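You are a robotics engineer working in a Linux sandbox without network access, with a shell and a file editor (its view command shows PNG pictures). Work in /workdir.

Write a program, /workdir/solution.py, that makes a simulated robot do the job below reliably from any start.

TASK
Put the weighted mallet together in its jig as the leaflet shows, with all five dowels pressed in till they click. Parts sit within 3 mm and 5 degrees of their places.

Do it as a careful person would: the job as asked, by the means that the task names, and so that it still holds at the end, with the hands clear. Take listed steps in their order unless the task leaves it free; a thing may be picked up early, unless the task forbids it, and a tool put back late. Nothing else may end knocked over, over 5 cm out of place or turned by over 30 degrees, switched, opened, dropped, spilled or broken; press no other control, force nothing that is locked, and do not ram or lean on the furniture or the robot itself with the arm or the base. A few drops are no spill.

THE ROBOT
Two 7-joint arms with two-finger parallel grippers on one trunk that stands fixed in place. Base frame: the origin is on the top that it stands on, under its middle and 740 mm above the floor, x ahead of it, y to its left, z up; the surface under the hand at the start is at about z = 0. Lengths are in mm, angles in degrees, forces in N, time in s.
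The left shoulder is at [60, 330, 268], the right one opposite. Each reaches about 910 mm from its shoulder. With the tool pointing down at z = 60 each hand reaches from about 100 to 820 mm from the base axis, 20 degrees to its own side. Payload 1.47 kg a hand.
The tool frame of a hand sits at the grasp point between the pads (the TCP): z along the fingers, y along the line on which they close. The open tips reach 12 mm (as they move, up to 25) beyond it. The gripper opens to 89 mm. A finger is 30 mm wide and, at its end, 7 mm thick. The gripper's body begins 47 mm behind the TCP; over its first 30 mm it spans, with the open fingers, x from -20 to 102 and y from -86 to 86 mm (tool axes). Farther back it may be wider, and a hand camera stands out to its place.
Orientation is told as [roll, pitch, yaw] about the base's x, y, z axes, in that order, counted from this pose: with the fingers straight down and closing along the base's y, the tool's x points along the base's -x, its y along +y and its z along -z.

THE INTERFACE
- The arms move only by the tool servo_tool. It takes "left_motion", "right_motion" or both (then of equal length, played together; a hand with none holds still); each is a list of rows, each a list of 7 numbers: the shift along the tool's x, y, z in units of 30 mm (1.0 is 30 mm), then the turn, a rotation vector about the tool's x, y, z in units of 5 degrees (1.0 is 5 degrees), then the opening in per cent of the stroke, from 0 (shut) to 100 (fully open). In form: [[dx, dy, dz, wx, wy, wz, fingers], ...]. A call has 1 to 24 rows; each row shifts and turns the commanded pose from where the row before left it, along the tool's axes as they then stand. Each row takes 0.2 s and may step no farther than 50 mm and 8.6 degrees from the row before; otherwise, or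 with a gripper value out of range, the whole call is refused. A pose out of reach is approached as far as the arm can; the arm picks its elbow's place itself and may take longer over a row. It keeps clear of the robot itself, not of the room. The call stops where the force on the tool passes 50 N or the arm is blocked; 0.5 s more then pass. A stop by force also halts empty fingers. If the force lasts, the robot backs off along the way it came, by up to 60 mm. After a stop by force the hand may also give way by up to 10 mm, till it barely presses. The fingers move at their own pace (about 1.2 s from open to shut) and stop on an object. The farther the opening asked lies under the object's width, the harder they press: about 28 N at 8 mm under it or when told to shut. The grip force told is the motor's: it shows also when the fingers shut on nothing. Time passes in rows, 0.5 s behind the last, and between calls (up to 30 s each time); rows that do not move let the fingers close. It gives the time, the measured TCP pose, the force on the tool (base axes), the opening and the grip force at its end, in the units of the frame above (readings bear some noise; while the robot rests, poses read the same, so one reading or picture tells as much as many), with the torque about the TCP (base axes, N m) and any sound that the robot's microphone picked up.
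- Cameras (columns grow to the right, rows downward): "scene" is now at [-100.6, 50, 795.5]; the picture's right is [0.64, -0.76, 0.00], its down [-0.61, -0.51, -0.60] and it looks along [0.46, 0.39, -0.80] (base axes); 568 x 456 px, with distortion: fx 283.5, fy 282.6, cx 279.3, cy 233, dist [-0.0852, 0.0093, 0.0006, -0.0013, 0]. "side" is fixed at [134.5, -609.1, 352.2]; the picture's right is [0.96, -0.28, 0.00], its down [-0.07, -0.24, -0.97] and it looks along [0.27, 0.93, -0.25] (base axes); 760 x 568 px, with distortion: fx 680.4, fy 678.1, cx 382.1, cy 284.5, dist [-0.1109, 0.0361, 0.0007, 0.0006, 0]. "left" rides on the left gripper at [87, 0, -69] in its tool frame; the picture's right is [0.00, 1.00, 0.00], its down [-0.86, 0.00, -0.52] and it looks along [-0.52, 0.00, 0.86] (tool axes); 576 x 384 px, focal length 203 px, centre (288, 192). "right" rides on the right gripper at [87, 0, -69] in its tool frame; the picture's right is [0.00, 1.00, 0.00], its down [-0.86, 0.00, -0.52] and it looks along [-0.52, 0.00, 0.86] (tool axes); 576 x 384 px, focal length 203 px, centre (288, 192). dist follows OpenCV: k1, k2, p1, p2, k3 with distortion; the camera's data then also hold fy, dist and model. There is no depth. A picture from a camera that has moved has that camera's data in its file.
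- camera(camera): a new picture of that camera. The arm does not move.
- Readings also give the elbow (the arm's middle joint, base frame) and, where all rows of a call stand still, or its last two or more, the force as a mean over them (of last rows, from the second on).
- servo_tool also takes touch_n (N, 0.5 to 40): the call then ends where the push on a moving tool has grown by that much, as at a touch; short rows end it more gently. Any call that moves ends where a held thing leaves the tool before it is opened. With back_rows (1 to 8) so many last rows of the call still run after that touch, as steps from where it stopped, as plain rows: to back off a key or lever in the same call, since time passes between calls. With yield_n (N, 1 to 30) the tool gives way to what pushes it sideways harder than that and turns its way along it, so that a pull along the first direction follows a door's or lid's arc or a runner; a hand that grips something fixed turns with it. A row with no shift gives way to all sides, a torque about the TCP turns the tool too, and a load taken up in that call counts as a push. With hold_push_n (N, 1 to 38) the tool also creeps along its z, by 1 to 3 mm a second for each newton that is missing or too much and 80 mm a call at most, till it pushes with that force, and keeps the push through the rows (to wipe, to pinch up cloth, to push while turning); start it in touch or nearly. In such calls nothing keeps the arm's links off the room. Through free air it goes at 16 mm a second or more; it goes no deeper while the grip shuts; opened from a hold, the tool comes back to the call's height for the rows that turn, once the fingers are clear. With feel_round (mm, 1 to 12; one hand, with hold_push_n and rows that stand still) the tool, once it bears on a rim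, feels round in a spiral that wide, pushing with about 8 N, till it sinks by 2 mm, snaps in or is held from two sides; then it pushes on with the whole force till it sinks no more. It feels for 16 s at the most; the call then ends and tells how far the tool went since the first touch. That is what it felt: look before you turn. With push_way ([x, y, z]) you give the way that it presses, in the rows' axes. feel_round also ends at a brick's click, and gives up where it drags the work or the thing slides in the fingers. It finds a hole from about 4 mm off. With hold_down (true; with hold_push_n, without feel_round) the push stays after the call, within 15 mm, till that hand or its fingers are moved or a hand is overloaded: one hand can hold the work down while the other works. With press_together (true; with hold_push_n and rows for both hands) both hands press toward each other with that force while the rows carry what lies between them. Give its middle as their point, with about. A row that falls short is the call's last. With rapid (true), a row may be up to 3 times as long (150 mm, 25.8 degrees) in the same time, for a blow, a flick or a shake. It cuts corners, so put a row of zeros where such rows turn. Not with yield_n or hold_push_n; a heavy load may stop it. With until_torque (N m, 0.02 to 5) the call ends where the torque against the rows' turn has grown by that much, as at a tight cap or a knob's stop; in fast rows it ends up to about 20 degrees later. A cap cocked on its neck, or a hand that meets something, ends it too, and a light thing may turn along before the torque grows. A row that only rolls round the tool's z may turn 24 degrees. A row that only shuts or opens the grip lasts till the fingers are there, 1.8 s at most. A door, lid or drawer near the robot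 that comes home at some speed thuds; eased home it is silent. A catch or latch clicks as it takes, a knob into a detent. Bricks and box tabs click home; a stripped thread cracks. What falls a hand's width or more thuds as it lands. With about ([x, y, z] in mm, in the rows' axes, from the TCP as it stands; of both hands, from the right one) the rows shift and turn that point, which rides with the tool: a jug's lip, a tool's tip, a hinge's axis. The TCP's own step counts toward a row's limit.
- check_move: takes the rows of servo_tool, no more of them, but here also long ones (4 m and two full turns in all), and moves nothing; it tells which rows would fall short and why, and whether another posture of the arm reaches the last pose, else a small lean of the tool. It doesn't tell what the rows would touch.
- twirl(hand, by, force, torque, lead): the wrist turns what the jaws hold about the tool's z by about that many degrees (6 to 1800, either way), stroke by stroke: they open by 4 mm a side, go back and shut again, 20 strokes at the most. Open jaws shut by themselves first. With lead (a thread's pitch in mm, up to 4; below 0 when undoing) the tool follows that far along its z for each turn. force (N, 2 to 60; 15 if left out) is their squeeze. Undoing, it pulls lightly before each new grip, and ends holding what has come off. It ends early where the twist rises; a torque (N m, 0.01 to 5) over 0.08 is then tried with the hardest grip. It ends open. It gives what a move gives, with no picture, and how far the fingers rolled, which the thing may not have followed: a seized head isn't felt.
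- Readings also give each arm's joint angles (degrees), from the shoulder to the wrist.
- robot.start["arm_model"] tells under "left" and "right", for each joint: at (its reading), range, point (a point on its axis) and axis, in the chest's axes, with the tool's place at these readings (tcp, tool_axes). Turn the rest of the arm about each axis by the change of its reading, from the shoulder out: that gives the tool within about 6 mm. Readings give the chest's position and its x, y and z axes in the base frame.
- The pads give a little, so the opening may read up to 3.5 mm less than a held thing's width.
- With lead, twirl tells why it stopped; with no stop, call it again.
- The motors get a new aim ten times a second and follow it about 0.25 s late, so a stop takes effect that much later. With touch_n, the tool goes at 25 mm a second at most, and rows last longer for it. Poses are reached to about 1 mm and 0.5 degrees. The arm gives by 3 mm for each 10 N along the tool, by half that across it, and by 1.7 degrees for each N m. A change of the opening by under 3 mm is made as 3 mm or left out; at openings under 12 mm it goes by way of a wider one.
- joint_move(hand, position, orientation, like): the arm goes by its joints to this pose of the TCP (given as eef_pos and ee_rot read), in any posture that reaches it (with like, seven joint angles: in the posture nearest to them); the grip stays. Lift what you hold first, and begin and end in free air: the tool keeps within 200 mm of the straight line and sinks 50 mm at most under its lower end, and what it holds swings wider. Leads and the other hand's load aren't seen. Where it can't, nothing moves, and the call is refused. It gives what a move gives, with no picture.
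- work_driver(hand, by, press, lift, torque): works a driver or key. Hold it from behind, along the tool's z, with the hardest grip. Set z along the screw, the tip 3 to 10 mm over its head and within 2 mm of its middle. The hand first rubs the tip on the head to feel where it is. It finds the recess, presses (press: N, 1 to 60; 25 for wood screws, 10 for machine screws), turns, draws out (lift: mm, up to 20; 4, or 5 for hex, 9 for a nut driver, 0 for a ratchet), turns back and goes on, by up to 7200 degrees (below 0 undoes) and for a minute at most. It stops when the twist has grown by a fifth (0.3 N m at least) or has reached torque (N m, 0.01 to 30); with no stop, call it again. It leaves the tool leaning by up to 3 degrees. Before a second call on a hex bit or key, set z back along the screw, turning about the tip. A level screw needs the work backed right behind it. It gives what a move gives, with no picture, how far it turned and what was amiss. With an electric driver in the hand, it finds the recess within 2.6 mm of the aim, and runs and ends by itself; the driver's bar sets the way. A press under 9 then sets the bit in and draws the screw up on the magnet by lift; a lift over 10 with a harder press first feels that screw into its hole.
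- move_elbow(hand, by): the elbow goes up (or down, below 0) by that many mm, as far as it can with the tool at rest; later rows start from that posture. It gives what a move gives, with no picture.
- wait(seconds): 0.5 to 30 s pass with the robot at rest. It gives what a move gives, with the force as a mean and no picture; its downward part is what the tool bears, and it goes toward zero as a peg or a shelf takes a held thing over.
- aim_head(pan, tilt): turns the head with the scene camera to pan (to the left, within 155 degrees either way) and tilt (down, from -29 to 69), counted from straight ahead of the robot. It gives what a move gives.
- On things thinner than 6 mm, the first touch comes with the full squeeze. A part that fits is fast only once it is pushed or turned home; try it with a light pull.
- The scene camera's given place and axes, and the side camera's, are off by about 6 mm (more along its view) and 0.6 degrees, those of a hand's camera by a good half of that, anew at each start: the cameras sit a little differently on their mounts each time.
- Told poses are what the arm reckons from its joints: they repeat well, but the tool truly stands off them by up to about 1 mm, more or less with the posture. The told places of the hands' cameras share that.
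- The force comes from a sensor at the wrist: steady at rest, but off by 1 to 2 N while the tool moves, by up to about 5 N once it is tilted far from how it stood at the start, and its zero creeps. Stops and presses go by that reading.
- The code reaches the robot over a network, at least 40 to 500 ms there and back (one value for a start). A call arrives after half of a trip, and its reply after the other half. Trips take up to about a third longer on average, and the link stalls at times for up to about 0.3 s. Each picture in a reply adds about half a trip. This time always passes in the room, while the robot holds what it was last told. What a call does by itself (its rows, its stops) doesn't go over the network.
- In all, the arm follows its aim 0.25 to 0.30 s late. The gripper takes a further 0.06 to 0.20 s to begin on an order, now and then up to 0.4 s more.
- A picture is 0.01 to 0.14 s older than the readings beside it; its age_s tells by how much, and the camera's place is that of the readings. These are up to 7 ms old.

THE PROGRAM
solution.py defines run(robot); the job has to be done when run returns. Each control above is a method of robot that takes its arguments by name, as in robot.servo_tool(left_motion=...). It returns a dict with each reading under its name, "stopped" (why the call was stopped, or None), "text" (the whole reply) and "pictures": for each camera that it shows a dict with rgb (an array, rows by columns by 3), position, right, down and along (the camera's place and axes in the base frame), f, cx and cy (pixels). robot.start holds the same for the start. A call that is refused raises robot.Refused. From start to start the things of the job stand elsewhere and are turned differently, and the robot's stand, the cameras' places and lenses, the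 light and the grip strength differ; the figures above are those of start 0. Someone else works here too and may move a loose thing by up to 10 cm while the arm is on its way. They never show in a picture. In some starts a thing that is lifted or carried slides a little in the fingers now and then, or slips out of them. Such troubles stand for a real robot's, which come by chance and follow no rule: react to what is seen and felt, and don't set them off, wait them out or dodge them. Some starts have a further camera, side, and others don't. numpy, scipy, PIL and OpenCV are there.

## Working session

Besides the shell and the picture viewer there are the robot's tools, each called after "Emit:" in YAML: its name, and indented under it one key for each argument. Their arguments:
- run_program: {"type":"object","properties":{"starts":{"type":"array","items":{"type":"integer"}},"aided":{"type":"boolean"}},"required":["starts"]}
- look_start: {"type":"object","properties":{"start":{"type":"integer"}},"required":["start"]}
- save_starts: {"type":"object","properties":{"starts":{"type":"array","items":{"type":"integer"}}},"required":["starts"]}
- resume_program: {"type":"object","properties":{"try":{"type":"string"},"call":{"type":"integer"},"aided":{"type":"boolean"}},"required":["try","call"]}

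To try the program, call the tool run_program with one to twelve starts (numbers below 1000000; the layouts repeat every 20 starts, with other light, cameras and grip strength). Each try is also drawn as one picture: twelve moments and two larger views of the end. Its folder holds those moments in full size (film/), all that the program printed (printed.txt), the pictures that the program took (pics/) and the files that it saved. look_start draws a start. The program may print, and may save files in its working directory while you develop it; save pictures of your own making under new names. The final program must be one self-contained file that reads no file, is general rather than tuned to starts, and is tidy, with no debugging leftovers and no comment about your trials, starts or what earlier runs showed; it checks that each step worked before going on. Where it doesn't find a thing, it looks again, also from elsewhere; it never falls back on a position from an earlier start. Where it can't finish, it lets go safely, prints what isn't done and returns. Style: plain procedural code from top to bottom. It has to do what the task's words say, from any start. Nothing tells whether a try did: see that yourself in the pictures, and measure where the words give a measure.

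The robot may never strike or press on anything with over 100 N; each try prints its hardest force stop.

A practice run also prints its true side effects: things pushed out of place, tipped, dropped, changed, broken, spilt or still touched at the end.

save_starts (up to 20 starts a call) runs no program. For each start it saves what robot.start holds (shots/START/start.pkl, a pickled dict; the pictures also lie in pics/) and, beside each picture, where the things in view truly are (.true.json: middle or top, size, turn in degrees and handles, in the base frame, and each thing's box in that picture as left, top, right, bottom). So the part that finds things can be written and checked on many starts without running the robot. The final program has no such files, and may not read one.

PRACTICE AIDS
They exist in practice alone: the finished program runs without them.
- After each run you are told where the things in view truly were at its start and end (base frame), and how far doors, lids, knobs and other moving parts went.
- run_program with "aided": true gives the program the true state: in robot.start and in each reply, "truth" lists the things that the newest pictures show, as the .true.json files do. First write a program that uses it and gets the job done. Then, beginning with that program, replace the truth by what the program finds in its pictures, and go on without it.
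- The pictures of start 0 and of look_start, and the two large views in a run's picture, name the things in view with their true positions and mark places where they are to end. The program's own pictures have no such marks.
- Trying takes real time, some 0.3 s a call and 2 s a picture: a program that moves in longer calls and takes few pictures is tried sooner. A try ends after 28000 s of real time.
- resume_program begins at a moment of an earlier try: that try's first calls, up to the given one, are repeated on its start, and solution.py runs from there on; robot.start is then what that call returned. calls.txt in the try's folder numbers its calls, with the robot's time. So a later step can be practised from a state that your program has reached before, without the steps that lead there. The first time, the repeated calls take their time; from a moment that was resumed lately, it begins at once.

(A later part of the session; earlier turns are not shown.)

```bash
cd /workdir; sed -n '/LOADED/,$p' runs/010_start2/printed.txt | grep -v '    jm' | sed 's/\.0//g' | cut -c1-200
```

```text
LOADED
  OK   [20, -20, 0, 150, 0, 30, -0] -> [0, -20, 0, 140, -50, -20, -50] got [1, -20, -1, 140, -48, -20, -52] pos [573, 211, 441] tilt 74 dt 2.7 
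  REF  [1, -20, -1, 140, -48, -20, -52] -> [-17, -23, 33, 140, -106, -16, -115] pos [465, 84, 282] tilt 53
  OK  *** [1, -20, -1, 140, -48, -20, -52] -> [-13, -17, 17, 136, -53, 13, -62] got [-14, -17, 18, 136, -54, 13, -61] pos [591, 278, 342] tilt 54 dt 2.4 
  OK   [-14, -17, 18, 136, -54, 13, -61] -> [0, -20, 0, 140, -50, -20, -50] got [-0, -20, 0, 140, -49, -20, -51] pos [573, 211, 441] tilt 74 dt 1.8 
  REF  [-0, -20, 0, 140, -49, -20, -51] -> [-17, -23, 33, 140, -106, -16, -115] pos [465, 84, 282] tilt 53
  OK  *** [-0, -20, 0, 140, -49, -20, -51] -> [-13, -17, 17, 136, -53, 25, -62] got [-12, -17, 16, 136, -53, 25, -62] pos [576, 324, 319] tilt 50 dt 2.5 
  OK   [-12, -17, 16, 136, -53, 25, -62] -> [0, -20, 0, 140, -50, -20, -50] got [-0, -20, 1, 140, -49, -20, -51] pos [573, 211, 441] tilt 74 dt 2 
  REF  [-0, -20, 1, 140, -49, -20, -51] -> [-17, -23, 33, 140, -106, -16, -115] pos [465, 84, 282] tilt 53
  REF *** [-0, -20, 1, 140, -49, -20, -51] -> [-17, -23, 33, 140, -106, 16, -115] pos [549, 192, 321] tilt 69
  OK   [-0, -20, 1, 140, -49, -20, -51] -> [0, -20, 0, 140, -50, -20, -50] got [0, -20, -0, 140, -49, -20, -51] pos [573, 211, 441] tilt 74 dt 2.1 
  REF  [0, -20, -0, 140, -49, -20, -51] -> [-17, -23, 33, 140, -106, -16, -115] pos [465, 84, 282] tilt 53
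  REF *** [0, -20, -0, 140, -49, -20, -51] -> [-17, -23, 33, 140, -106, 2, -115] pos [520, 141, 298] tilt 61
 gates
  OK   [0, -20, -0, 140, -49, -20, -51] -> [20, -20, 0, 150, 0, 30, 0] got [20, -20, 1, 150, 0, 30, 0] pos [452, 187, 195] tilt 20 dt 3.6 
  REF flip [20, -20, 1, 150, 0, 30, 0] -> [20, -20, 0, 150, -160, -30, -160] pos [302, 173, 151] tilt 24
  OK  back [20, -20, 1, 150, 0, 30, 0] -> [20, -20, 0, 150, 0, 30, 0] got [20, -20, 1, 150, 0, 30, 0] pos [452, 187, 195] tilt 20 dt 1.8 
  OK   [20, -20, 1, 150, 0, 30, 0] -> [20, -20, 0, 150, 0, 30, 0] got [19, -20, 1, 150, 0, 30, 0] pos [452, 187, 195] tilt 20 dt 1.2 
  REF flip [19, -20, 1, 150, 0, 30, 0] -> [20, -20, 0, 150, 160, -30, 160] pos [347, 294, 151] tilt 24
  OK  back [19, -20, 1, 150, 0, 30, 0] -> [20, -20, 0, 150, 0, 30, 0] got [19, -20, 1, 150, 0, 30, 0] pos [452, 187, 195] tilt 20 dt 1.7 
  OK   [19, -20, 1, 150, 0, 30, 0] -> [20, -20, 0, 145, 0, 45, 0] got [19, -20, 1, 145, 0, 45, 0] pos [428, 196, 199] tilt 10 dt 1.6 
  REF flip [19, -20, 1, 145, 0, 45, 0] -> [20, -20, 0, 145, 160, -45, 160] pos [322, 318, 183] tilt 18
  OK  back [19, -20, 1, 145, 0, 45, 0] -> [20, -20, 0, 145, 0, 45, 0] got [19, -20, 1, 145, 0, 45, 0] pos [428, 196, 199] tilt 10 dt 1.6 
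 steps
  OK   [19, -20, 1, 145, 0, 45, 0] -> [20, -20, 0, 150, 0, 30, 0] got [19, -20, 1, 150, 0, 30, -0] pos [452, 187, 195] tilt 20 dt 1.6 
  OK   [19, -20, 1, 150, 0, 30, -0] -> [20, -20, 0, 150, 80, 15, 80] got [20, -20, -0, 150, 80, 15, 80] pos [496, 182, 236] tilt 49 dt 3.7 
  OK   [20, -20, -0, 150, 80, 15, 80] -> [20, -20, 0, 150, 80, -15, 80] got [19, -20, 1, 150, 81, -15, 80] pos [524, 305, 278] tilt 54 dt 1.8 
  REF  [19, -20, 1, 150, 81, -15, 80] -> [20, -20, 0, 150, 160, -30, 160] pos [347, 294, 151] tilt 24
  OK   [19, -20, 1, 150, 81, -15, 80] -> [20, -20, 0, 150, 80, -15, 80] got [19, -20, 1, 150, 81, -15, 80] pos [524, 305, 278] tilt 54 dt 1.6 
  OK   [19, -20, 1, 150, 81, -15, 80] -> [20, -20, 0, 150, 80, 15, 80] got [21, -20, -1, 150, 80, 15, 80] pos [496, 182, 236] tilt 49 dt 1.8 
  OK   [21, -20, -1, 150, 80, 15, 80] -> [20, -20, 0, 150, 0, 30, 0] got [19, -20, 1, 150, 1, 30, -0] pos [452, 187, 195] tilt 20 dt 3.8 
 tilts
  OK   [19, -20, 1, 150, 1, 30, -0] -> [20, -20, 0, 150, 0, 20, 0] got [19, -20, 1, 150, 1, 20, -1] pos [483, 176, 225] tilt 30 dt 1.3 
  OK   [19, -20, 1, 150, 1, 20, -1] -> [20, -20, 0, 150, 0, 10, 0] got [19, -20, 1, 150, 2, 10, -1] pos [509, 166, 260] tilt 40 dt 1.4 
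  OK   [19, -20, 1, 150, 2, 10, -1] -> [20, -20, 0, 150, 0, 0, 0] got [20, -20, 0, 150, 2, 0, -2] pos [529, 159, 300] tilt 50 dt 1.3 
  OK   [20, -20, 0, 150, 2, 0, -2] -> [20, -20, 0, 150, 0, -10, 0] got [21, -20, -0, 150, 2, -10, -2] pos [542, 154, 343] tilt 60 dt 1.4 
  OK   [21, -20, -0, 150, 2, -10, -2] -> [20, -20, 0, 150, 0, -20, 0] got [22, -20, -1, 150, 2, -20, -2] pos [548, 152, 388] tilt 70 dt 1.4 
  OK   [22, -20, -1, 150, 2, -20, -2] -> [20, -20, 0, 150, 0, -30, 0] got [22, -20, -1, 150, 1, -30, -1] pos [546, 153, 433] tilt 80 dt 1.4 
  OK   [22, -20, -1, 150, 1, -30, -1] -> [20, -20, 0, 150, 0, -40, 0] got [22, -20, -1, 150, 1, -40, -1] pos [537, 156, 477] tilt 90 dt 1.4 
```

```bash
cd /workdir; cat mk.sh; wc -l src/*; cat src/p1.py
```

```text
#!/bin/sh
# mk.sh [extra files]: dev build;  mk.sh final: clean build
cd /workdir
if [ "$1" = final ]; then cat src/p1.py src/p2.py src/p3.py src/p4.py > solution.py; else cat src/p1.py src/p2.py src/p3.py src/p4.py src/tail.py "$@" > solution.py; fi
python -m py_compile solution.py && wc -l solution.py
  379 src/p1.py
  462 src/p2.py
  219 src/p3.py
  429 src/p4.py
  103 src/tail.py
   40 src/x_flip.py
    1 src/x_loud.py
 1633 total
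"""Puts the weighted mallet together in its jig.

The left hand assembles; the right hand only fetches what the left cannot reach. Parts are
found and measured by fitting their edges in the pictures of the hand cameras.
Poses are 4x4 matrices in the base frame, lengths are in mm and angles in degrees.
"""
import itertools
import math

import cv2
import numpy as np
from scipy import fft, ndimage
from scipy.sparse.csgraph import dijkstra
from scipy.spatial import ConvexHull
from scipy.spatial.transform import Rotation

# ---------------------------------------------------------------- The kit and the room

DOWEL_HOLES = [(-19.5, 41), (-19.5, -41), (0, 0), (19.5, 41), (19.5, -41)]
RACK_HOLES = [(-72, 22), (-36, -22), (0, 22), (36, -22), (72, 22)]
CHEEK = dict(boxes=[(-29, 29, -65, 65, 0, 18)], holes=[(x, y, 5.2) for x, y in DOWEL_HOLES],
             period=180, grips=[(0, 58, 0)])

# A thing's frame lies in its underside and is turned as the thing sits in the jig.
# boxes: x0, x1, y0, y1, z0, z1; holes: x, y, radius, in the top of the first box;
# pocket: half its width and length, and its floor; period: the turn that leaves the thing the same;
# turns: how a fixture may stand; grips: closing axis, width, x of the best hold;
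# hue: log(red / green) and log(green / blue) against the table's, and their spreads.
KINDS = {
    'jig': dict(boxes=[(-225, 48, -85, 85, 0, 16), (-210, -185, 17.5, 40, 16, 32), (-210, -185, -40, -17.5, 16, 32)],
                holes=[(x, y, 3.7) for x in (-213, 39) for y in (-75, 75)], pocket=(30, 66, 8),
                turns=(-15, 15), hue=(0.14, 0.29, 0.08, 0.1)),
    'rack': dict(boxes=[(-88, 88, -36, 36, 0, 20)], holes=[(x, y, 5.5) for x, y in RACK_HOLES],
                 turns=(-15, 15), hue=(0.18, 0.29, 0.08, 0.1)),
    'marked cheek': dict(CHEEK, hue=(0.25, 0.18, 0.1, 0.08)),
    'red cheek': dict(CHEEK, hue=(0.66, 0.2, 0.18, 0.12)),
    'handle': dict(boxes=[(-35.5, 35.5, -16, 16, 0, 22), (-224, -35.5, -16, 16, 0, 22)], holes=[(0, 0, 5.5)],
                   bevels=[0, 5], period=360, grips=[(1, 32, -88)], hue=(0.11, 0.27, 0.08, 0.1)),
    'block': dict(boxes=[(-29, 29, -24, 24, 0, 22)], holes=[(-19.5, 0, 5.5), (0, 0, 10.5), (19.5, 0, 5.5)],
                  period=180, grips=[(0, 58, 0), (1, 48, 0)], hue=(0.11, 0.28, 0.08, 0.1)),
    'weight': dict(boxes=[(-10, 10, -10, 10, 0, 21)], radius=10, chamfer=1.5, holes=[(0, 0, 8.7)],
                   hue=(0.19, 0.8, 0.12, 0.26)),
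    'dowel': dict(boxes=[(-5, 5, -5, 5, 0, 54)], radius=5, chamfer=1.5, hue=(0.24, 0.36, 0.09, 0.11)),
    'leaflet': dict(boxes=[(0, 150, -215, 215, 0, 330)]),
    'wall': dict(boxes=[(-1500, 1500, 0, 300, -100, 1500)]),
    'column': dict(boxes=[(-52, 52, -52, 52, 0, 200), (-64, 64, -64, 64, 0, 16)], radius=52),
    'trunk': dict(boxes=[(-45, 45, -45, 45, 0, 900)], radius=45),
}
LEAFLET_LEAN = 36
LOOSE_PARTS = ['marked cheek', 'red cheek', 'handle', 'block', 'block', 'weight', 'weight']

# The leaflet's steps: the part, its x and y in the jig, and the heights of its underside
# when seated, where it first meets the work, and where the fingers let it go.
STEPS = ([('marked cheek', 0, 0, 8, 16, 12)]
         + [('dowel', x, y, 12, 26, 17) for x, y in DOWEL_HOLES]
         + [('handle', 0, 0, 26, 66, 26)]
         + [('block', 0, y, 26, 66, 26) for y in (41, -41)]
         + [('weight', 0, y, 26, 48, 40) for y in (41, -41)]
         + [('red cheek', 0, 0, 48, 66, 48)])

SHOULDERS = {'left': np.array([60.0, 330.0, 268.0]), 'right': np.array([60.0, -330.0, 268.0])}
STROKE = 88.7
CARRY_HEIGHT = 82
CLUTTER_HEIGHT = 45
SURE = 0.3

robot_state = {}
things = []
chance = np.random.default_rng(0)


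class Trouble(Exception):
    """Something did not go as it should; the step can be tried again."""


class Refusal(Trouble):
    """A move cannot be made; nothing has gone wrong by it."""


# ---------------------------------------------------------------- Geometry

def shift(x=0.0, y=0.0, z=0.0):
    pose = np.eye(4)
    pose[:3, 3] = x, y, z
    return pose


def turn(x=0.0, y=0.0, z=0.0):
    """The pose that turns by this rotation vector."""
    pose = np.eye(4)
    pose[:3, :3] = cv2.Rodrigues(np.radians([x, y, z]))[0]
    return pose


def inverse(pose):
    back = np.eye(4)
    back[:3, :3] = pose[:3, :3].T
    back[:3, 3] = -pose[:3, 3] @ pose[:3, :3]
    return back


def carried(pose, points):
    return np.asarray(points, float) @ pose[:3, :3].T + pose[:3, 3]


def unit(vectors):
    return vectors / (np.linalg.norm(vectors, axis=-1, keepdims=True) + 1e-12)


def angle_between(a, b):
    return math.degrees(math.acos(np.clip(unit(np.asarray(a, float)) @ unit(np.asarray(b, float)), -1, 1)))


def turn_between(a, b):
    """The rotation vector from pose a to pose b, in the axes of a."""
    return Rotation.from_matrix(a[:3, :3].T @ b[:3, :3]).as_rotvec(degrees=True)


def tilt_of(pose):
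    return angle_between(pose[:3, 2], (0, 0, 1))


def heading_of(vector):
    return math.degrees(math.atan2(vector[1], vector[0]))


FINGERS_DOWN = turn(y=180)


def pointing_down(heading):
    """The fingers straight down, with the camera on the side of this heading."""
    return turn(z=heading + 180) @ FINGERS_DOWN


def box_corners(box):
    return np.array(list(itertools.product(box[0:2], box[2:4], box[4:6])), float)


def box_skin(box, spacing):
    """Points all over the faces of a box."""
    ticks = [np.linspace(a, b, max(2, math.ceil((b - a) / spacing) + 1)) for a, b in zip(box[0::2], box[1::2])]
    points = np.array(list(itertools.product(*ticks)))
    return points[(np.isclose(points, box[0::2]) | np.isclose(points, box[1::2])).any(1)]


def is_round(thing):
    return 'radius' in KINDS[thing['kind']]


def body_corners(kind):
    """The corners of each convex body of a kind."""
    spec = KINDS[kind]
    if 'radius' in spec:
        radius, chamfer, height = spec['radius'], spec['chamfer'], spec['boxes'][0][5]
        rings = [(radius - chamfer, 0), (radius, chamfer), (radius, height - chamfer), (radius - chamfer, height)]
        angles = np.radians(np.arange(0, 360, 18))
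        return [np.array([(r * math.cos(a), r * math.sin(a), z) for r, z in rings for a in angles])]
    bodies = []
    for box, bevel in itertools.zip_longest(spec['boxes'], spec.get('bevels', []), fillvalue=0):
        narrow = np.add(box, (0, 0, bevel, -bevel, 0, 0))
        low = np.add(box, (0, 0, 0, 0, bevel, -bevel))
        bodies.append(np.unique(np.vstack([box_corners(narrow), box_corners(low)]), axis=0))
    return bodies


def edge_samples(a, b, normal_a, normal_b):
    count = max(1, round(np.linalg.norm(b - a) / 5))
    return [np.r_[a + (b - a) * (i + 0.5) / count, unit(b - a), normal_a, normal_b] for i in range(count)]


def model_edges(kind):
    """Rows of points on a kind's edges: place, direction, and the normals of the two faces."""
    spec, rows = KINDS[kind], []
    for corners in body_corners(kind):
        hull = ConvexHull(corners)
        normals = hull.equations[:, :3]
        for i, neighbours in enumerate(hull.neighbors):
            for j in neighbours:
                if j > i and normals[i] @ normals[j] < 0.999:
                    a, b = corners[np.intersect1d(hull.simplices[i], hull.simplices[j])]
                    rows += edge_samples(a, b, normals[i], normals[j])
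    top, up, down = spec['boxes'][0][5], (0, 0, 1), (0, 0, -1)
    for x, y, radius in spec.get('holes', []):
        for a in np.linspace(0, 2 * np.pi, 12 if radius < 8 else 20, endpoint=False):
            c, s = math.cos(a), math.sin(a)
            rows.append(np.r_[x + radius * c, y + radius * s, top, -s, c, 0, up, down])
    if 'pocket' in spec:
        x, y, _ = spec['pocket']
        rim = np.array([(x, y, top), (-x, y, top), (-x, -y, top), (x, -y, top)], float)
        for a, b in zip(rim, np.roll(rim, 1, axis=0)):
            rows += edge_samples(a, b, up, down)
    return np.array(rows)


def prepare_models():
    for kind, spec in KINDS.items():
        if 'hue' in spec:
            spec['edges'] = model_edges(kind)
            spec['corners'] = np.vstack(body_corners(kind))
            spec['middle'] = (spec['corners'].min(0) + spec['corners'].max(0)) / 2
            spec['skin'] = np.vstack([box_skin(box, 10) for box in spec['boxes']])


def resting_pose(kind, stance):
    """The pose of a thing that is turned by stance and rests with its middle over the origin."""
    pose = stance @ shift(*-KINDS[kind]['middle'])
    return shift(z=-carried(pose, KINDS[kind]['corners'])[:, 2].min()) @ pose


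def middle_of(thing):
    return carried(thing['pose'], KINDS[thing['kind']]['middle'])


def foot_of(thing):
    return carried(thing['pose'], KINDS[thing['kind']]['corners'])[:, 2].min()


def all_of(kind):
    return [thing for thing in things if thing['kind'] == kind]


def others_than(*left_out):
    return [thing for thing in things if all(thing is not out for out in left_out) and not thing.get('lost')]


def hollow_boxes(spec):
    """The boxes of a kind, with its pocket left free."""
    if 'pocket' not in spec:
        return spec['boxes']
    (x0, x1, y0, y1, z0, z1), (x, y, floor) = spec['boxes'][0], spec['pocket']
    return [(x0, -x, y0, y1, z0, z1), (x, x1, y0, y1, z0, z1), (x0, x1, y0, -y, z0, z1), (x0, x1, y, y1, z0, z1),
            (x0, x1, y0, y1, z0, floor)] + spec['boxes'][1:]


def solids_of(chosen):
    """The boxes of these things: frames that map points into them, half sizes, corner radii."""
    frames, halves, radii = [], [], []
    for thing in chosen:
        spec = KINDS[thing['kind']]
        for box in thing.get('boxes') or hollow_boxes(spec):
            low, high = np.array(box[0::2], float), np.array(box[1::2], float)
            frames.append(inverse(thing['pose'] @ shift(*(low + high) / 2)))
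            halves.append((high - low) / 2)
            radii.append(spec.get('radius', 0.0))
    return np.reshape(frames, (-1, 4, 4)), np.reshape(halves, (-1, 3)), np.array(radii, float)


def solid_distances(points, solids):
    """For each solid, the distances of the points from it."""
    frames, halves, radii = solids
    local = points @ frames[:, :3, :3].transpose(0, 2, 1) + frames[:, None, :3, 3]
    out = np.abs(local) - halves[:, None]
    across = out[..., :2] + radii[:, None, None]
    sideways = np.linalg.norm(np.maximum(across, 0), axis=2) + np.minimum(across.max(2), 0) - radii[:, None]
    inside = np.minimum(np.maximum(sideways, out[..., 2]), 0)
    return np.hypot(np.maximum(sideways, 0), np.maximum(out[..., 2], 0)) + inside


def solids_near(solids, point, reach):
    near = solid_distances(np.array([point]), solids)[:, 0] < reach
    return tuple(part[near] for part in solids)


def clearances(points, solids):
    """How far each point is from the nearest solid or the table."""
    return np.vstack([solid_distances(points, solids), points[:, 2]]).min(0)


# ---------------------------------------------------------------- The shape and reach of the arms

def fingertip(gap):
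    """How far the tips stand beyond the TCP at this opening."""
    return -29.9 + math.sqrt(55 ** 2 - ((gap - 17) / 2) ** 2)


def finger_boxes(gap, grow=0.0):
    """Pads, knuckles and links of both fingers, widened outward by grow."""
    tip, boxes = fingertip(gap), []
    for thickness, start, end in ((7.5, 0, 16), (13, 16, 37), (22, 37, 52), (42, 52, 110)):
        inner, outer = gap / 2, gap / 2 + thickness + grow
        for y0, y1 in ((inner, outer), (-outer, -inner)):
            boxes.append((-15 - grow, 15 + grow, y0, y1, tip - end, tip - start))
    return boxes


def hand_points(gap, grow=0.0):
    """Points all over the gripper and its camera, in the tool frame."""
    known, key = robot_state['hand points'], (round(gap), grow)
    if key not in known:
        body = [(-24, 24, -56, 56, -80, -47), (-39, 39, -56, 56, -180, -80), (39, 103, -25, 25, -115, -66)]
        fingers = finger_boxes(gap, grow)
        known[key] = np.vstack([box_skin(box, 6) for box in fingers[:4]]
                               + [box_skin(box, 12) for box in fingers[4:6]]
                               + [box_skin(box, 22) for box in fingers[6:] + body])
    return known[key]


def forward(hand, joints):
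    """The tool's pose at these joint angles, and a point and the axis of each joint."""
    model = robot_state['model'][hand]
    rotation, offset, points, axes = np.eye(3), np.array([0, 0, SHOULDERS[hand][2]]), [], []
    for point, axis, change in zip(model['point'], model['axis'], np.radians(joints - model['at'])):
        points.append(rotation @ point + offset)
        axes.append(rotation @ axis)
        rotation = rotation @ cv2.Rodrigues(axis * change)[0]
        offset = points[-1] - rotation @ point
    tool = shift(*(rotation @ model['tcp'] + offset))
    tool[:3, :3] = rotation @ model['tool_axes'].T
    return tool, np.array(points), np.array(axes)


def solve_joints(hand, tool, seed):
    """Joint angles near the seed that give this pose with the seed's third joint, or None."""
    joints, free = np.array(seed, float), [0, 1, 3, 4, 5, 6]
    for _ in range(30):
        now, points, axes = forward(hand, joints)
        error = np.r_[(tool[:3, 3] - now[:3, 3]) / 300, cv2.Rodrigues(tool[:3, :3] @ now[:3, :3].T)[0][:, 0]]
        if np.abs(error).max() < 3e-4:
            joints = (joints + 180) % 360 - 180
            return joints if within_limits(hand, joints) else None
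        jacobian = np.vstack([np.cross(axes, now[:3, 3] - points).T / 300, axes.T])[:, free]
        step = jacobian.T @ np.linalg.solve(jacobian @ jacobian.T + 1e-4 * np.eye(6), error)
        joints[free] += np.degrees(step) * min(1, 0.5 / np.abs(step).max())
    return None


def within_limits(hand, joints):
    """Whether the joints are in their ranges, with the upper arm well away from the trunk."""
    low, high = robot_state['model'][hand]['range'].T
    return np.all((joints > low + 2.5) & (joints < high - 2.5)) and abs(joints[0]) < 130 and joints[1] > -74


def arm_balls(hand, joints):
    """The tool's pose, and the centres and radii of balls that cover the arm from the shoulder on."""
    tool, points, axes = forward(hand, joints)
    shoulder, elbow, wrist = points[1] - 68 * axes[1], points[3] + 75 * axes[3], points[5]
    centres = [points[1], shoulder, *np.linspace(shoulder, points[2], 4)[1:], points[3],
               *np.linspace(elbow, wrist, 5), wrist - 60 * axes[5], points[6], points[6] + 60 * tool[:3, 2]]
    return tool, np.array(centres), np.array([58] * 5 + [55] * 3 + [48] * 4 + [45] * 2)


def obstacles_for(hand, *left_out):
    """The solids of all things and of the other arm."""
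    other = 'right' if hand == 'left' else 'left'
    tool, centres, radii = arm_balls(other, joints_of(other))
    links = [dict(kind='trunk', pose=shift(*centre), boxes=[(-r, r) * 3]) for centre, r in zip(centres, radii)]
    gripper = dict(kind='wall', pose=tool, boxes=[(-40, 103, -88, 88, -180, 25)])
    return solids_of(others_than(*left_out) + links + [gripper])


def arm_clearance(hand, joints, solids):
    """How far the arm is from the solids, and its wrist from its own shoulder."""
    _, centres, radii = arm_balls(hand, joints)
    own = np.linalg.norm(centres[:3, None] - centres[None, -4:], axis=2) - radii[:3, None] - radii[None, -4:]
    return min((clearances(centres[2:], solids) - radii[2:]).min(), own.min() + 15)


def posture_for(hand, tools, solids, may_flip=True):
    """Joint angles for the last of these poses, in a posture that reaches all of them safely; or None."""
    reach = max(np.linalg.norm(carried(tool, (0, 0, -247)) - SHOULDERS[hand]) for tool in tools)
    if reach > 700:
        return None
    side = -1 if hand == 'left' else 1
    bearing = heading_of(carried(tools[0], (0, 0, -247)) - SHOULDERS[hand])
    roll = side * (bearing - heading_of(tools[0][:3, 1]) - 90)
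    for swivel, flipped in [(0, 0), (20, 0), (-20, 0), (0, 1), (40, 0), (-40, 0), (25, 1), (-25, 1),
                            (60, 0), (-60, 0), (50, 1), (-50, 1), (80, 0), (-80, 0)]:
        joints = np.array([side * bearing - swivel, -10, swivel, 135, 0, 50, roll], float)
        if flipped and not may_flip:
            continue
        if flipped:
            joints += (0, -10, 0, 20, 180, -90, 180)
        for tool in tools:
            joints = solve_joints(hand, tool, joints)
            if joints is None or arm_clearance(hand, joints, solids) < 25:
                break
        else:
            return joints
    return None
```

```bash
cd /workdir; cat src/p2.py
```

```text
# ---------------------------------------------------------------- Moving

def reading(hand, name):
    return np.array(robot_state['reading'][f'{hand}_{name}'], float)


def joints_of(hand):
    return reading(hand, 'joint angles')


def gap_of(hand):
    return float(reading(hand, 'finger_gap'))


def tool_of(hand):
    tool = shift(*reading(hand, 'eef_pos'))
    tool[:3, :3] = Rotation.from_euler('xyz', reading(hand, 'ee_rot'), degrees=True).as_matrix()
    return tool @ FINGERS_DOWN


def load_of(hand):
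    """What this hand holds: the thing, its pose in the tool frame and its width; or None."""
    return robot_state['load'].get(hand)


def call(control, **arguments):
    """Uses a control and keeps its readings; a held thing moves along, and its loss is a Trouble."""
    robot = robot_state['robot']
    try:
        reply = getattr(robot, control)(**arguments)
    except robot.Refused as refusal:
        raise Refusal(f'{control} was refused: {refusal}') from None
    robot_state['reading'] = reply
    robot_state['clicks'] += any(sound in str(reply.get('heard')) for sound in ('snap', 'click'))
    stopped = reply['stopped'] or ''
    for hand, load in list(robot_state['load'].items()):
        thing = load['thing']
        thing['pose'] = tool_of(hand) @ load['grip']
        if 'left the tool' in stopped or abs(gap_of(hand) - load['width']) > 4:
            del robot_state['load'][hand]
            thing['lost'] = True
            robot_state['aim'][hand] = tool_of(hand)
            raise Trouble(f"the {thing['kind']} slipped out of the fingers")
    return stopped


def glide(hand, target, stride=20.0, touch=None):
    """Moves the tool along a straight line; says whether it was stopped on the way."""
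    start = robot_state['aim'][hand]
    way, rotation = target[:3, 3] - start[:3, 3], turn_between(start, target)
    count = max(1, math.ceil(np.linalg.norm(way) / stride), math.ceil(np.linalg.norm(rotation) / 5))
    rows = [[*(way @ (start @ turn(*rotation * i / count))[:3, :3] / count / 30), *(rotation / count / 5),
             robot_state['opening'][hand]] for i in range(count)]
    robot_state['aim'][hand] = target
    for first in range(0, count, 24):
        options = {f'{hand}_motion': np.array(rows[first:first + 24]).tolist()}
        if touch:
            options['touch_n'] = touch
        stopped = call('servo_tool', **options)
        if stopped:
            aim = tool_of(hand)
            if "row's line" in stopped:
                share = (aim[:3, 3] - start[:3, 3]) @ way / (way @ way + 1e-9)
                aim = shift(*way * share) @ start @ turn(*rotation * np.clip(share, 0, 1))
            robot_state['aim'][hand] = aim
            return True
    return False


def set_gap(hand, gap):
    robot_state['opening'][hand] = float(np.clip(100 * gap / STROKE, 0, 100))
    glide(hand, robot_state['aim'][hand])


def outline_of(hand):
    """Points on the hand and on what it holds, in the tool frame."""
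    points, load = hand_points(gap_of(hand)), load_of(hand)
    return np.vstack([points, carried(load['grip'], KINDS[load['thing']['kind']]['skin'])]) if load else points


def surroundings(hand):
    return obstacles_for(hand, *[load['thing'] for load in robot_state['load'].values()])


def raised(tool, outline, height=CARRY_HEIGHT):
    """This pose, lifted till the lowest point of the outline is at least at that height."""
    return shift(z=max(0.0, height - carried(tool, outline)[:, 2].min())) @ tool


def rise(hand, height=CARRY_HEIGHT):
    aim = robot_state['aim'][hand]
    target = raised(aim, outline_of(hand), height)
    if target[2, 3] > aim[2, 3] + 2 and glide(hand, target):
        raise Trouble('the hand was stopped on its way up')


def room_left(hand, joints, outline, solids):
    """The clearances of the arm and of the hand with its load, on the way through free air."""
    tool = forward(hand, joints)[0]
    points = carried(tool, outline)
    free = clearances(points, solids_near(solids, tool[:3, 3], 330)).min()
    return np.array([arm_clearance(hand, joints, solids), min(free, points[:, 2].min() - CLUTTER_HEIGHT)])


def route(hand, goal):
    """Joint angles to pass through, so that the arm gets to the goal clear of everything."""
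    start, outline, solids = joints_of(hand), outline_of(hand), surroundings(hand)
    at_ends = np.minimum(room_left(hand, start, outline, solids), room_left(hand, goal, outline, solids))
    needed = np.minimum((25, 12), at_ends - 3)

    def clear(a, b):
        shares = np.linspace(0, 1, int(np.abs(b - a).max() / 2.5) + 3)[1:-1]
        return all((room_left(hand, a + (b - a) * share, outline, solids) >= needed).all()
                   for share in chance.permutation(shares))

    if clear(start, goal):
        return [goal]
    nodes = [start, goal]
    for spread in np.linspace(0.1, 1.5, 400):
        node = start + (goal - start) * chance.uniform(-0.1, 1.1) + chance.normal(0, spread, 7) * (25, 20, 25, 20, 20, 20, 0)
        if (within_limits(hand, node) and forward(hand, node)[0][2, 2] < -0.4
                and (room_left(hand, node, outline, solids) >= (30, 15)).all()):
            nodes.append(node)
    nodes = np.array(nodes)
    lengths = np.linalg.norm((nodes[:, None] - nodes[None]) * (1, 1.5, 1, 1, 0.6, 0.6, 0.3), axis=2) + 25
    checked = set()
    for _ in range(600):
        before = dijkstra(lengths, indices=1, return_predecessors=True)[1]
        if before[0] < 0:
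            break
        path = [0]
        while path[-1] != 1:
            path.append(before[path[-1]])
        for a, b in zip(path, path[1:]):
            if (a, b) not in checked and not clear(nodes[a], nodes[b]):
                lengths[a, b] = lengths[b, a] = np.inf
                break
            checked.add((a, b))
        else:
            return list(nodes[path[1:]])
    raise Refusal('there is no free way for the arm')


def swing(hand, joints, tool):
    """Moves by the joints, in pieces so short that the robot makes no detours of its own."""
    start = joints_of(hand)
    count = math.ceil(np.abs((joints - start) / (50, 35, 50, 35, 60, 40, 200)).max() + 1e-6)
    for like in np.linspace(start, joints, count + 1)[1:]:
        pose = tool if np.allclose(like, joints) else forward(hand, like)[0]
        angles = Rotation.from_matrix((pose @ FINGERS_DOWN)[:3, :3]).as_euler('xyz', degrees=True)
        stopped = call('joint_move', hand=hand, position=pose[:3, 3].tolist(), orientation=angles.tolist(),
                       like=like.tolist())
        robot_state['aim'][hand] = tool_of(hand) if stopped else pose
        if stopped:
            raise Trouble(f'the arm was stopped on its way: {stopped}')


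def travel(hand, target, posture=None):
    """Takes the tool to a pose in free air."""
    rise(hand)
    if posture is None:
        posture = posture_for(hand, [target], surroundings(hand))
    if posture is None:
        raise Trouble('a place is out of reach')
    for joints in route(hand, posture)[:-1]:
        swing(hand, joints, forward(hand, joints)[0])
    swing(hand, posture, target)


def park(hand):
    """Takes the arm out of the other's way, with its camera looking ahead."""
    side = 1 if hand == 'left' else -1
    for x, y in ((320, 420), (340, 330), (330, 260)):
        target = shift(x, side * y, 320) @ turn(z=-35 * side) @ FINGERS_DOWN
        if np.linalg.norm(tool_of(hand)[:3, 3] - target[:3, 3]) < 5:
            return
        posture = posture_for(hand, [target], surroundings(hand))
        if posture is not None:
            travel(hand, target, posture)
            return


def push_down(hand, lowest, force, at_rest):
    """Pushes straight down until a click, that height of the TCP or that force over the one at rest.

    Under load the arm also gives way sideways, which would tilt and wedge the work, so
    the aim is led against that, step by step.
    """
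    line, clicks = tool_of(hand), robot_state['clicks']
    for _ in range(25):
        aim, now, push = robot_state['aim'][hand], tool_of(hand)[:3, 3], reading(hand, 'contact_force') - at_rest
        if now[2] <= lowest or push[2] > force or robot_state['clicks'] > clicks:
            break
        lead = (aim[:3, 3] - now + 0.12 * push)[:2] * (1 + 3 / max(push[2], 6))
        if glide(hand, shift(*line[:2, 3] + np.clip(lead, -9, 9) - aim[:2, 3], -1.5) @ aim):
            break
    glide(hand, shift(z=tool_of(hand)[2, 3] - line[2, 3]) @ line)


# ---------------------------------------------------------------- Seeing

NOMINAL_MOUNT = shift(86.7, 0, -69.5) @ turn(y=-31.14) @ turn(z=90)


def hues_of(rgb):
    """log(red / green), log(green / blue) and the log of the brightness at each pixel."""
    logs = np.log(cv2.GaussianBlur(rgb, (0, 0), 1.0) + 6)
    return np.dstack([logs[..., 0] - logs[..., 1], logs[..., 1] - logs[..., 2], logs.mean(2)])


def grey_of(hues):
    """The hue that this camera gives the grey table."""
    pixels = hues[:220].reshape(-1, 3)
    pixels = pixels[pixels[:, 2] > np.percentile(pixels[:, 2], 15), :2]
    grey = np.array([0.04, 0.0])
    for reach in (0.2, 0.12, 0.07, 0.05):
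        near = np.linalg.norm(pixels - grey, axis=1) < reach
        grey = np.median(pixels[near], axis=0) if near.any() else grey
    return np.r_[grey, 0].astype(np.float32)


def view_from(hand, picture):
    rgb = np.asarray(picture['rgb'], np.float32)
    hues = hues_of(rgb)
    red, green, blue = cv2.split(cv2.GaussianBlur(rgb, (0, 0), 1.0))
    shades = np.dstack([cv2.GaussianBlur(rgb.mean(2), (0, 0), 0.65), 1.3 * (red - green), 1.3 * (green - blue)])
    grey = robot_state['grey'].setdefault(hand, grey_of(hues))
    return dict(hand=hand, tool=tool_of(hand), gap=gap_of(hand), shades=shades, hues=hues - grey,
                focal=picture['f'], centre=np.array([picture['cx'], picture['cy']]) - 0.5)


def look(hand):
    call('wait', seconds=0.5)
    return view_from(hand, robot_state['robot'].camera(camera=hand)['pictures'][hand])


def camera_of(view):
    return view['tool'] @ robot_state['mount'][view['hand']]


def project(view, points):
    """The pixels of these points, and their depths."""
    local = carried(inverse(camera_of(view)), points)
    depth = np.maximum(local[..., 2], 1.0)
    return local[..., :2] / depth[..., None] * view['focal'] + view['centre'], depth


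def sample(image, pixels, interpolation=cv2.INTER_LINEAR):
    pixels = np.clip(pixels, -10, 1000).astype(np.float32)
    return cv2.remap(image, pixels[..., 0], pixels[..., 1], interpolation, borderMode=cv2.BORDER_REPLICATE)


def open_pixels(view):
    """1 where the picture shows neither its own border nor the gripper, else 0."""
    mask = np.zeros(view['shades'].shape[:2], np.float32)
    mask[4:-4, 4:-4] = 1
    for box in finger_boxes(view['gap']) + [(-40, 24, -56, 56, -75, -47)]:
        corners = box_corners(box)
        corners[:, 2] = np.maximum(corners[:, 2], -75)
        pixels = project(view, carried(view['tool'], corners))[0]
        cv2.fillConvexPoly(mask, cv2.convexHull(np.round(pixels).astype(np.int32)), 0)
    return mask


def in_sight(view, points, blockers):
    """Which of the points are in the picture and hidden neither by the gripper nor by these solids."""
    if not len(points):
        return np.zeros(0, bool)
    frames, halves, _ = blockers
    eye = camera_of(view)[:3, 3]
    starts = (points + 2.5 * unit(eye - points)) @ frames[:, :3, :3].transpose(0, 2, 1) + frames[:, None, :3, 3]
    ways = (frames[:, :3, :3] @ eye + frames[:, :3, 3])[:, None] - starts
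    ways = np.where(np.abs(ways) < 1e-9, 1e-9, ways)
    a, b = (halves[:, None] - starts) / ways, (-halves[:, None] - starts) / ways
    hidden = (np.maximum(np.minimum(a, b).max(2), 0) < np.minimum(np.maximum(a, b).min(2), 1)).any(0)
    pixels, depth = project(view, points)
    return ~hidden & (depth > 30) & (sample(open_pixels(view), pixels[None])[0] > 0.99)


def edges_facing(kind, pose, eye):
    """The places and directions of the edges that show from this point: outlines and sharp creases."""
    edges = KINDS[kind]['edges']
    toward = unit(carried(inverse(pose), eye) - edges[:, :3])
    a, b = (toward * edges[:, 6:9]).sum(1), (toward * edges[:, 9:12]).sum(1)
    sharp = (edges[:, 6:9] * edges[:, 9:12]).sum(1) < 0.3
    more, less = np.maximum(a, b), np.minimum(a, b)
    shown = np.where(sharp, (more > 0.12) & ((less < 0.02) | (less > 0.12)), (more > 1e-3) & (less <= 1e-3))
    return carried(pose, edges[shown, :3]), edges[shown, 3:6] @ pose[:3, :3].T


def trace_edges(thing, view, width, blockers):
    """Looks for the thing's edges up to width pixels from where they should be.

    Gives the points in sight, their normals in the picture, the offsets found and how clear they are.
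    """
    points, directions = edges_facing(thing['kind'], thing['pose'], camera_of(view)[:3, 3])
    seen = in_sight(view, points, blockers)
    if not seen.any():
        return np.zeros((0, 3)), np.zeros((0, 2)), np.zeros(0), np.zeros(0)
    points, directions = points[seen], directions[seen]
    pixels = project(view, points)[0]
    along = unit(project(view, points + 0.1 * directions)[0] - pixels)
    normals = along[:, ::-1] * (1, -1)
    steps = np.arange(-width - 1, width + 1.01, 0.5)
    lines = pixels[:, None] + steps[None, :, None] * normals[:, None]
    left, middle, right = (sample(view['shades'], lines + side * along[:, None], cv2.INTER_CUBIC) for side in (-1, 0, 1))
    mean = (left + middle + right) / 3
    across = np.linalg.norm(mean[:, 2:] - mean[:, :-2], axis=2)
    lengthwise = np.linalg.norm(right - left, axis=2)[:, 2:-2] / 2
    before, at, after, steps = across[:, :-2], across[:, 1:-1], across[:, 2:], steps[2:-2]
    clear = at ** 2 / (at ** 2 + 4 * lengthwise ** 2 + 9) * ((at >= before) & (at > after))
    rows, best = np.arange(len(points)), (clear * at ** 0.3 * np.exp(-0.5 * (steps / width) ** 2)).argmax(1)
    before, at, after = before[rows, best], at[rows, best], after[rows, best]
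    offsets = steps[best] + np.clip(0.25 * (before - after) / np.minimum(before - 2 * at + after, -1e-6), -0.3, 0.3)
    return points, normals, offsets, clear[rows, best]


def blockers_of(thing):
    return solids_near(solids_of(others_than(thing)), middle_of(thing), 300)


def fit(entries, views, widths=(6, 4, 2.5, 1.5, 1.5), mount=None, focus=None):
    """Moves things till their edges lie on those in the pictures.

    Each entry is a thing, the axes in which it may move, and how far it is likely to be off along and
    about them. With mount (six such figures) the camera's place on the hand is fitted too.
    With a focus, the edges near that point count most.
    """
    slack = np.concatenate([entry[2] for entry in entries] + [mount or (0,) * 6]) * np.tile(
        np.r_[1, 1, 1, np.radians([1, 1, 1])], len(entries) + 1)
    moved = np.zeros(len(slack))
    blockers = [blockers_of(entry[0]) for entry in entries]
    for width in widths:
        rows, offsets, weights = [], [], []
        for (number, (thing, axes, _)), view in itertools.product(enumerate(entries), views):
            points, normals, found, clear = trace_edges(thing, view, width, blockers[number])
            camera = camera_of(view)
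            local = carried(inverse(camera), points)
            slope = np.c_[normals, -(normals * local[:, :2]).sum(1) / local[:, 2]] * view['focal'] / local[:, 2:]
            in_world = slope @ camera[:3, :3].T
            block = np.zeros((len(points), len(slack)))
            block[:, 6 * number:6 * number + 6] = np.c_[in_world @ axes, np.cross(points - middle_of(thing), in_world) @ axes]
            block[:, -6:] = -np.c_[slope, np.cross(local, slope)]
            rows.append(block * slack)
            offsets.append(found)
            near = 1 / (1 + ((points - focus) ** 2).sum(1) / 60 ** 2) if focus is not None else 1
            weights.append(near * clear ** 2)
        rows, offsets, weights = np.vstack(rows), np.concatenate(offsets), np.concatenate(weights)
        step = np.zeros(len(slack))
        for scale in (1.0, 0.5, 0.3, 0.3):
            robust = 2 * weights / (1 + ((offsets - rows @ step) / (scale * width)) ** 2)
            step = np.linalg.solve(rows.T @ (rows * robust[:, None]) + np.eye(len(slack)), rows.T @ (robust * offsets) - moved)
        moved += step
        step = (step * slack).reshape(-1, 6)
        for (thing, axes, _), change in zip(entries, step):
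            middle = middle_of(thing)
            thing['pose'] = (shift(*middle + axes @ change[:3]) @ turn(*np.degrees(axes @ change[3:]))
                             @ shift(*-middle) @ thing['pose'])
        if mount:
            hand = views[0]['hand']
            robot_state['mount'][hand] = robot_state['mount'][hand] @ shift(*step[-1, :3]) @ turn(*np.degrees(step[-1, 3:]))


def flat(thing, reach, spin):
    """An entry for fit: the thing slides and turns on what it lies on."""
    still = is_round(thing) and abs(thing['pose'][2, 2]) > 0.9
    return thing, np.eye(3), (reach, reach, 0, 0, 0, 0 if still else spin)


def likeness(kind, hues):
    u, v, spread_u, spread_v = KINDS[kind]['hue']
    return np.exp(-0.5 * (((hues[..., 0] - u) / spread_u) ** 2 + ((hues[..., 1] - v) / spread_v) ** 2))


def with_known_edges(views):
    """The views, each with a mask of the edges that the known things account for."""
    marked = []
    for view in views:
        mask = np.zeros(view['shades'].shape[:2], np.uint8)
        for thing in others_than():
            if 'edges' in KINDS[thing['kind']]:
                points, directions = edges_facing(thing['kind'], thing['pose'], camera_of(view)[:3, 3])
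                seen = in_sight(view, points, blockers_of(thing))
                ends = project(view, np.stack([points - 2.5 * directions, points + 2.5 * directions], 1)[seen])[0]
                cv2.polylines(mask, list(np.round(ends).astype(np.int32)), False, 1, 4)
        marked.append(dict(view, known=mask.astype(np.float32)))
    return marked


def support(thing, views):
    """How well the pictures bear the thing out, by its edges and by its colour: each from 0 to 1."""
    blockers, middle = blockers_of(thing), middle_of(thing)
    edges, colours = np.array([0.0, 1e-9]), np.array([0.0, 1e-9])
    for view in views:
        weight = (200 / np.linalg.norm(camera_of(view)[:3, 3] - middle)) ** 3
        points, _, offsets, clear = trace_edges(thing, view, 2, blockers)
        if len(points):
            new = 1 - sample(view['known'], project(view, points)[0][None])[0] if 'known' in view else np.ones(len(points))
            edges += weight * np.array([(new * clear * np.exp(-0.5 * (offsets / 0.9) ** 2)).sum(), (0.4 + 0.6 * new).sum() + 3])
            inner = np.vstack([points + unit(middle - points) * depth for depth in (3, 6)])
            alike = likeness(thing['kind'], sample(view['hues'], project(view, inner)[0][None])[0])
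            colours += weight * np.array([alike.sum(), len(alike)])
    return edges[0] / edges[1], colours[0] / colours[1]


def plan_view(views, plane, reach, pitch):
    """For each view: its shades and hues on a square of this plane, how much each cell counts and which are new."""
    ticks = np.arange(-reach, reach + pitch, pitch)
    grid = np.dstack([*np.meshgrid(ticks, ticks, indexing='ij'), np.zeros((len(ticks),) * 2)])
    points = carried(plane, grid)
    for view in views:
        pixels, depth = project(view, points)
        toward = camera_of(view)[:3, 3] - points
        distance = np.linalg.norm(toward, axis=2)
        weight = (sample(open_pixels(view), pixels) > 0.99) * (depth > 30) * (
            200 * np.maximum(toward @ plane[:3, 2], 0) / distance ** 2) ** 2
        weight = cv2.erode(weight.astype(np.float32), np.ones((5, 5), np.uint8))
        new = 1 - sample(view['known'], pixels) if 'known' in view else 1
        yield sample(view['shades'], pixels), sample(view['hues'], pixels), weight, new


def best_matches(field, pattern, spins, pitch, gain, count):
    """Slides and turns a pattern (x, y, value) over a field; gives scores with poses in the field's plane."""
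    size = len(field)
    padded = fft.next_fast_len(size + int(np.abs(pattern[0]).max() * 1.1 / pitch))
    spectrum = fft.fft2(field.astype(np.complex64), (padded, padded))
    best, best_spin = np.full(field.shape, -1.0, np.float32), np.zeros(field.shape)
    for spin in spins:
        cells = np.round(pattern[0] @ turn(z=spin)[:2, :2].T / pitch).astype(int)
        kernel = np.zeros((padded, padded), np.complex64)
        twist = np.exp(2j * math.radians(spin)) if np.iscomplexobj(pattern[1]) else 1
        np.add.at(kernel, (cells[:, 0], cells[:, 1]), pattern[1] * twist / len(cells))
        score = fft.ifft2(spectrum * np.conj(fft.fft2(kernel)))[:size, :size].real * gain
        best_spin[score > best] = spin
        best = np.maximum(best, score)
    peaks = np.argwhere(best == ndimage.maximum_filter(best, int(12 / pitch) * 2 + 1))
    peaks = peaks[np.argsort(-best[peaks[:, 0], peaks[:, 1]])[:count]]
    return [(best[i, j], shift((i - size // 2) * pitch, (j - size // 2) * pitch) @ turn(z=best_spin[i, j])) for i, j in peaks]


def search(kind, views, ground, stance, reach, count=4):
    """Scores and poses at which a thing of this kind, turned by stance, may rest on the ground plane."""
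    spec = KINDS[kind]
    resting = resting_pose(kind, stance)
    points, directions = edges_facing(kind, resting, (0, 0, 1e6))
    height, size = np.median(points[:, 2]), np.linalg.norm(points[:, :2], axis=1).max()
    pitch = 1.5 if size < 50 else 2.0
    reach = pitch * math.ceil((reach + size) / pitch)
    edges, colour, total = 0, 0, 1e-6
    for shades, hues, weight, new in plan_view(views, ground @ shift(z=height), reach, pitch):
        slopes = (cv2.Sobel(shades, cv2.CV_32F, 0, 1) + 1j * cv2.Sobel(shades, cv2.CV_32F, 1, 0)) / 8
        edges = edges + weight * new * (slopes ** 2).sum(2) / ((np.abs(slopes) ** 2).sum(2) + 25)
        colour, total = colour + weight * likeness(kind, hues), total + weight
    gain = np.sqrt(cv2.GaussianBlur(colour / total, (0, 0), min(size, 35) / 2 / pitch))
    normals = (directions[:, 1] - 1j * directions[:, 0]) ** 2
    turns = spec.get('turns', (0, 1 if 'radius' in spec and tilt_of(stance) < 1 else 180))
    spins = np.arange(*turns, min(8, 200 / size))
    matches = best_matches(edges / total, (points[:, :2], normals), spins, pitch, gain, count)
    flips = (0, 180) if spec.get('period') == 360 else (0,)
    return [(score, ground @ pose @ turn(z=flip) @ resting) for score, pose in matches for flip in flips if score > 0.12]
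```

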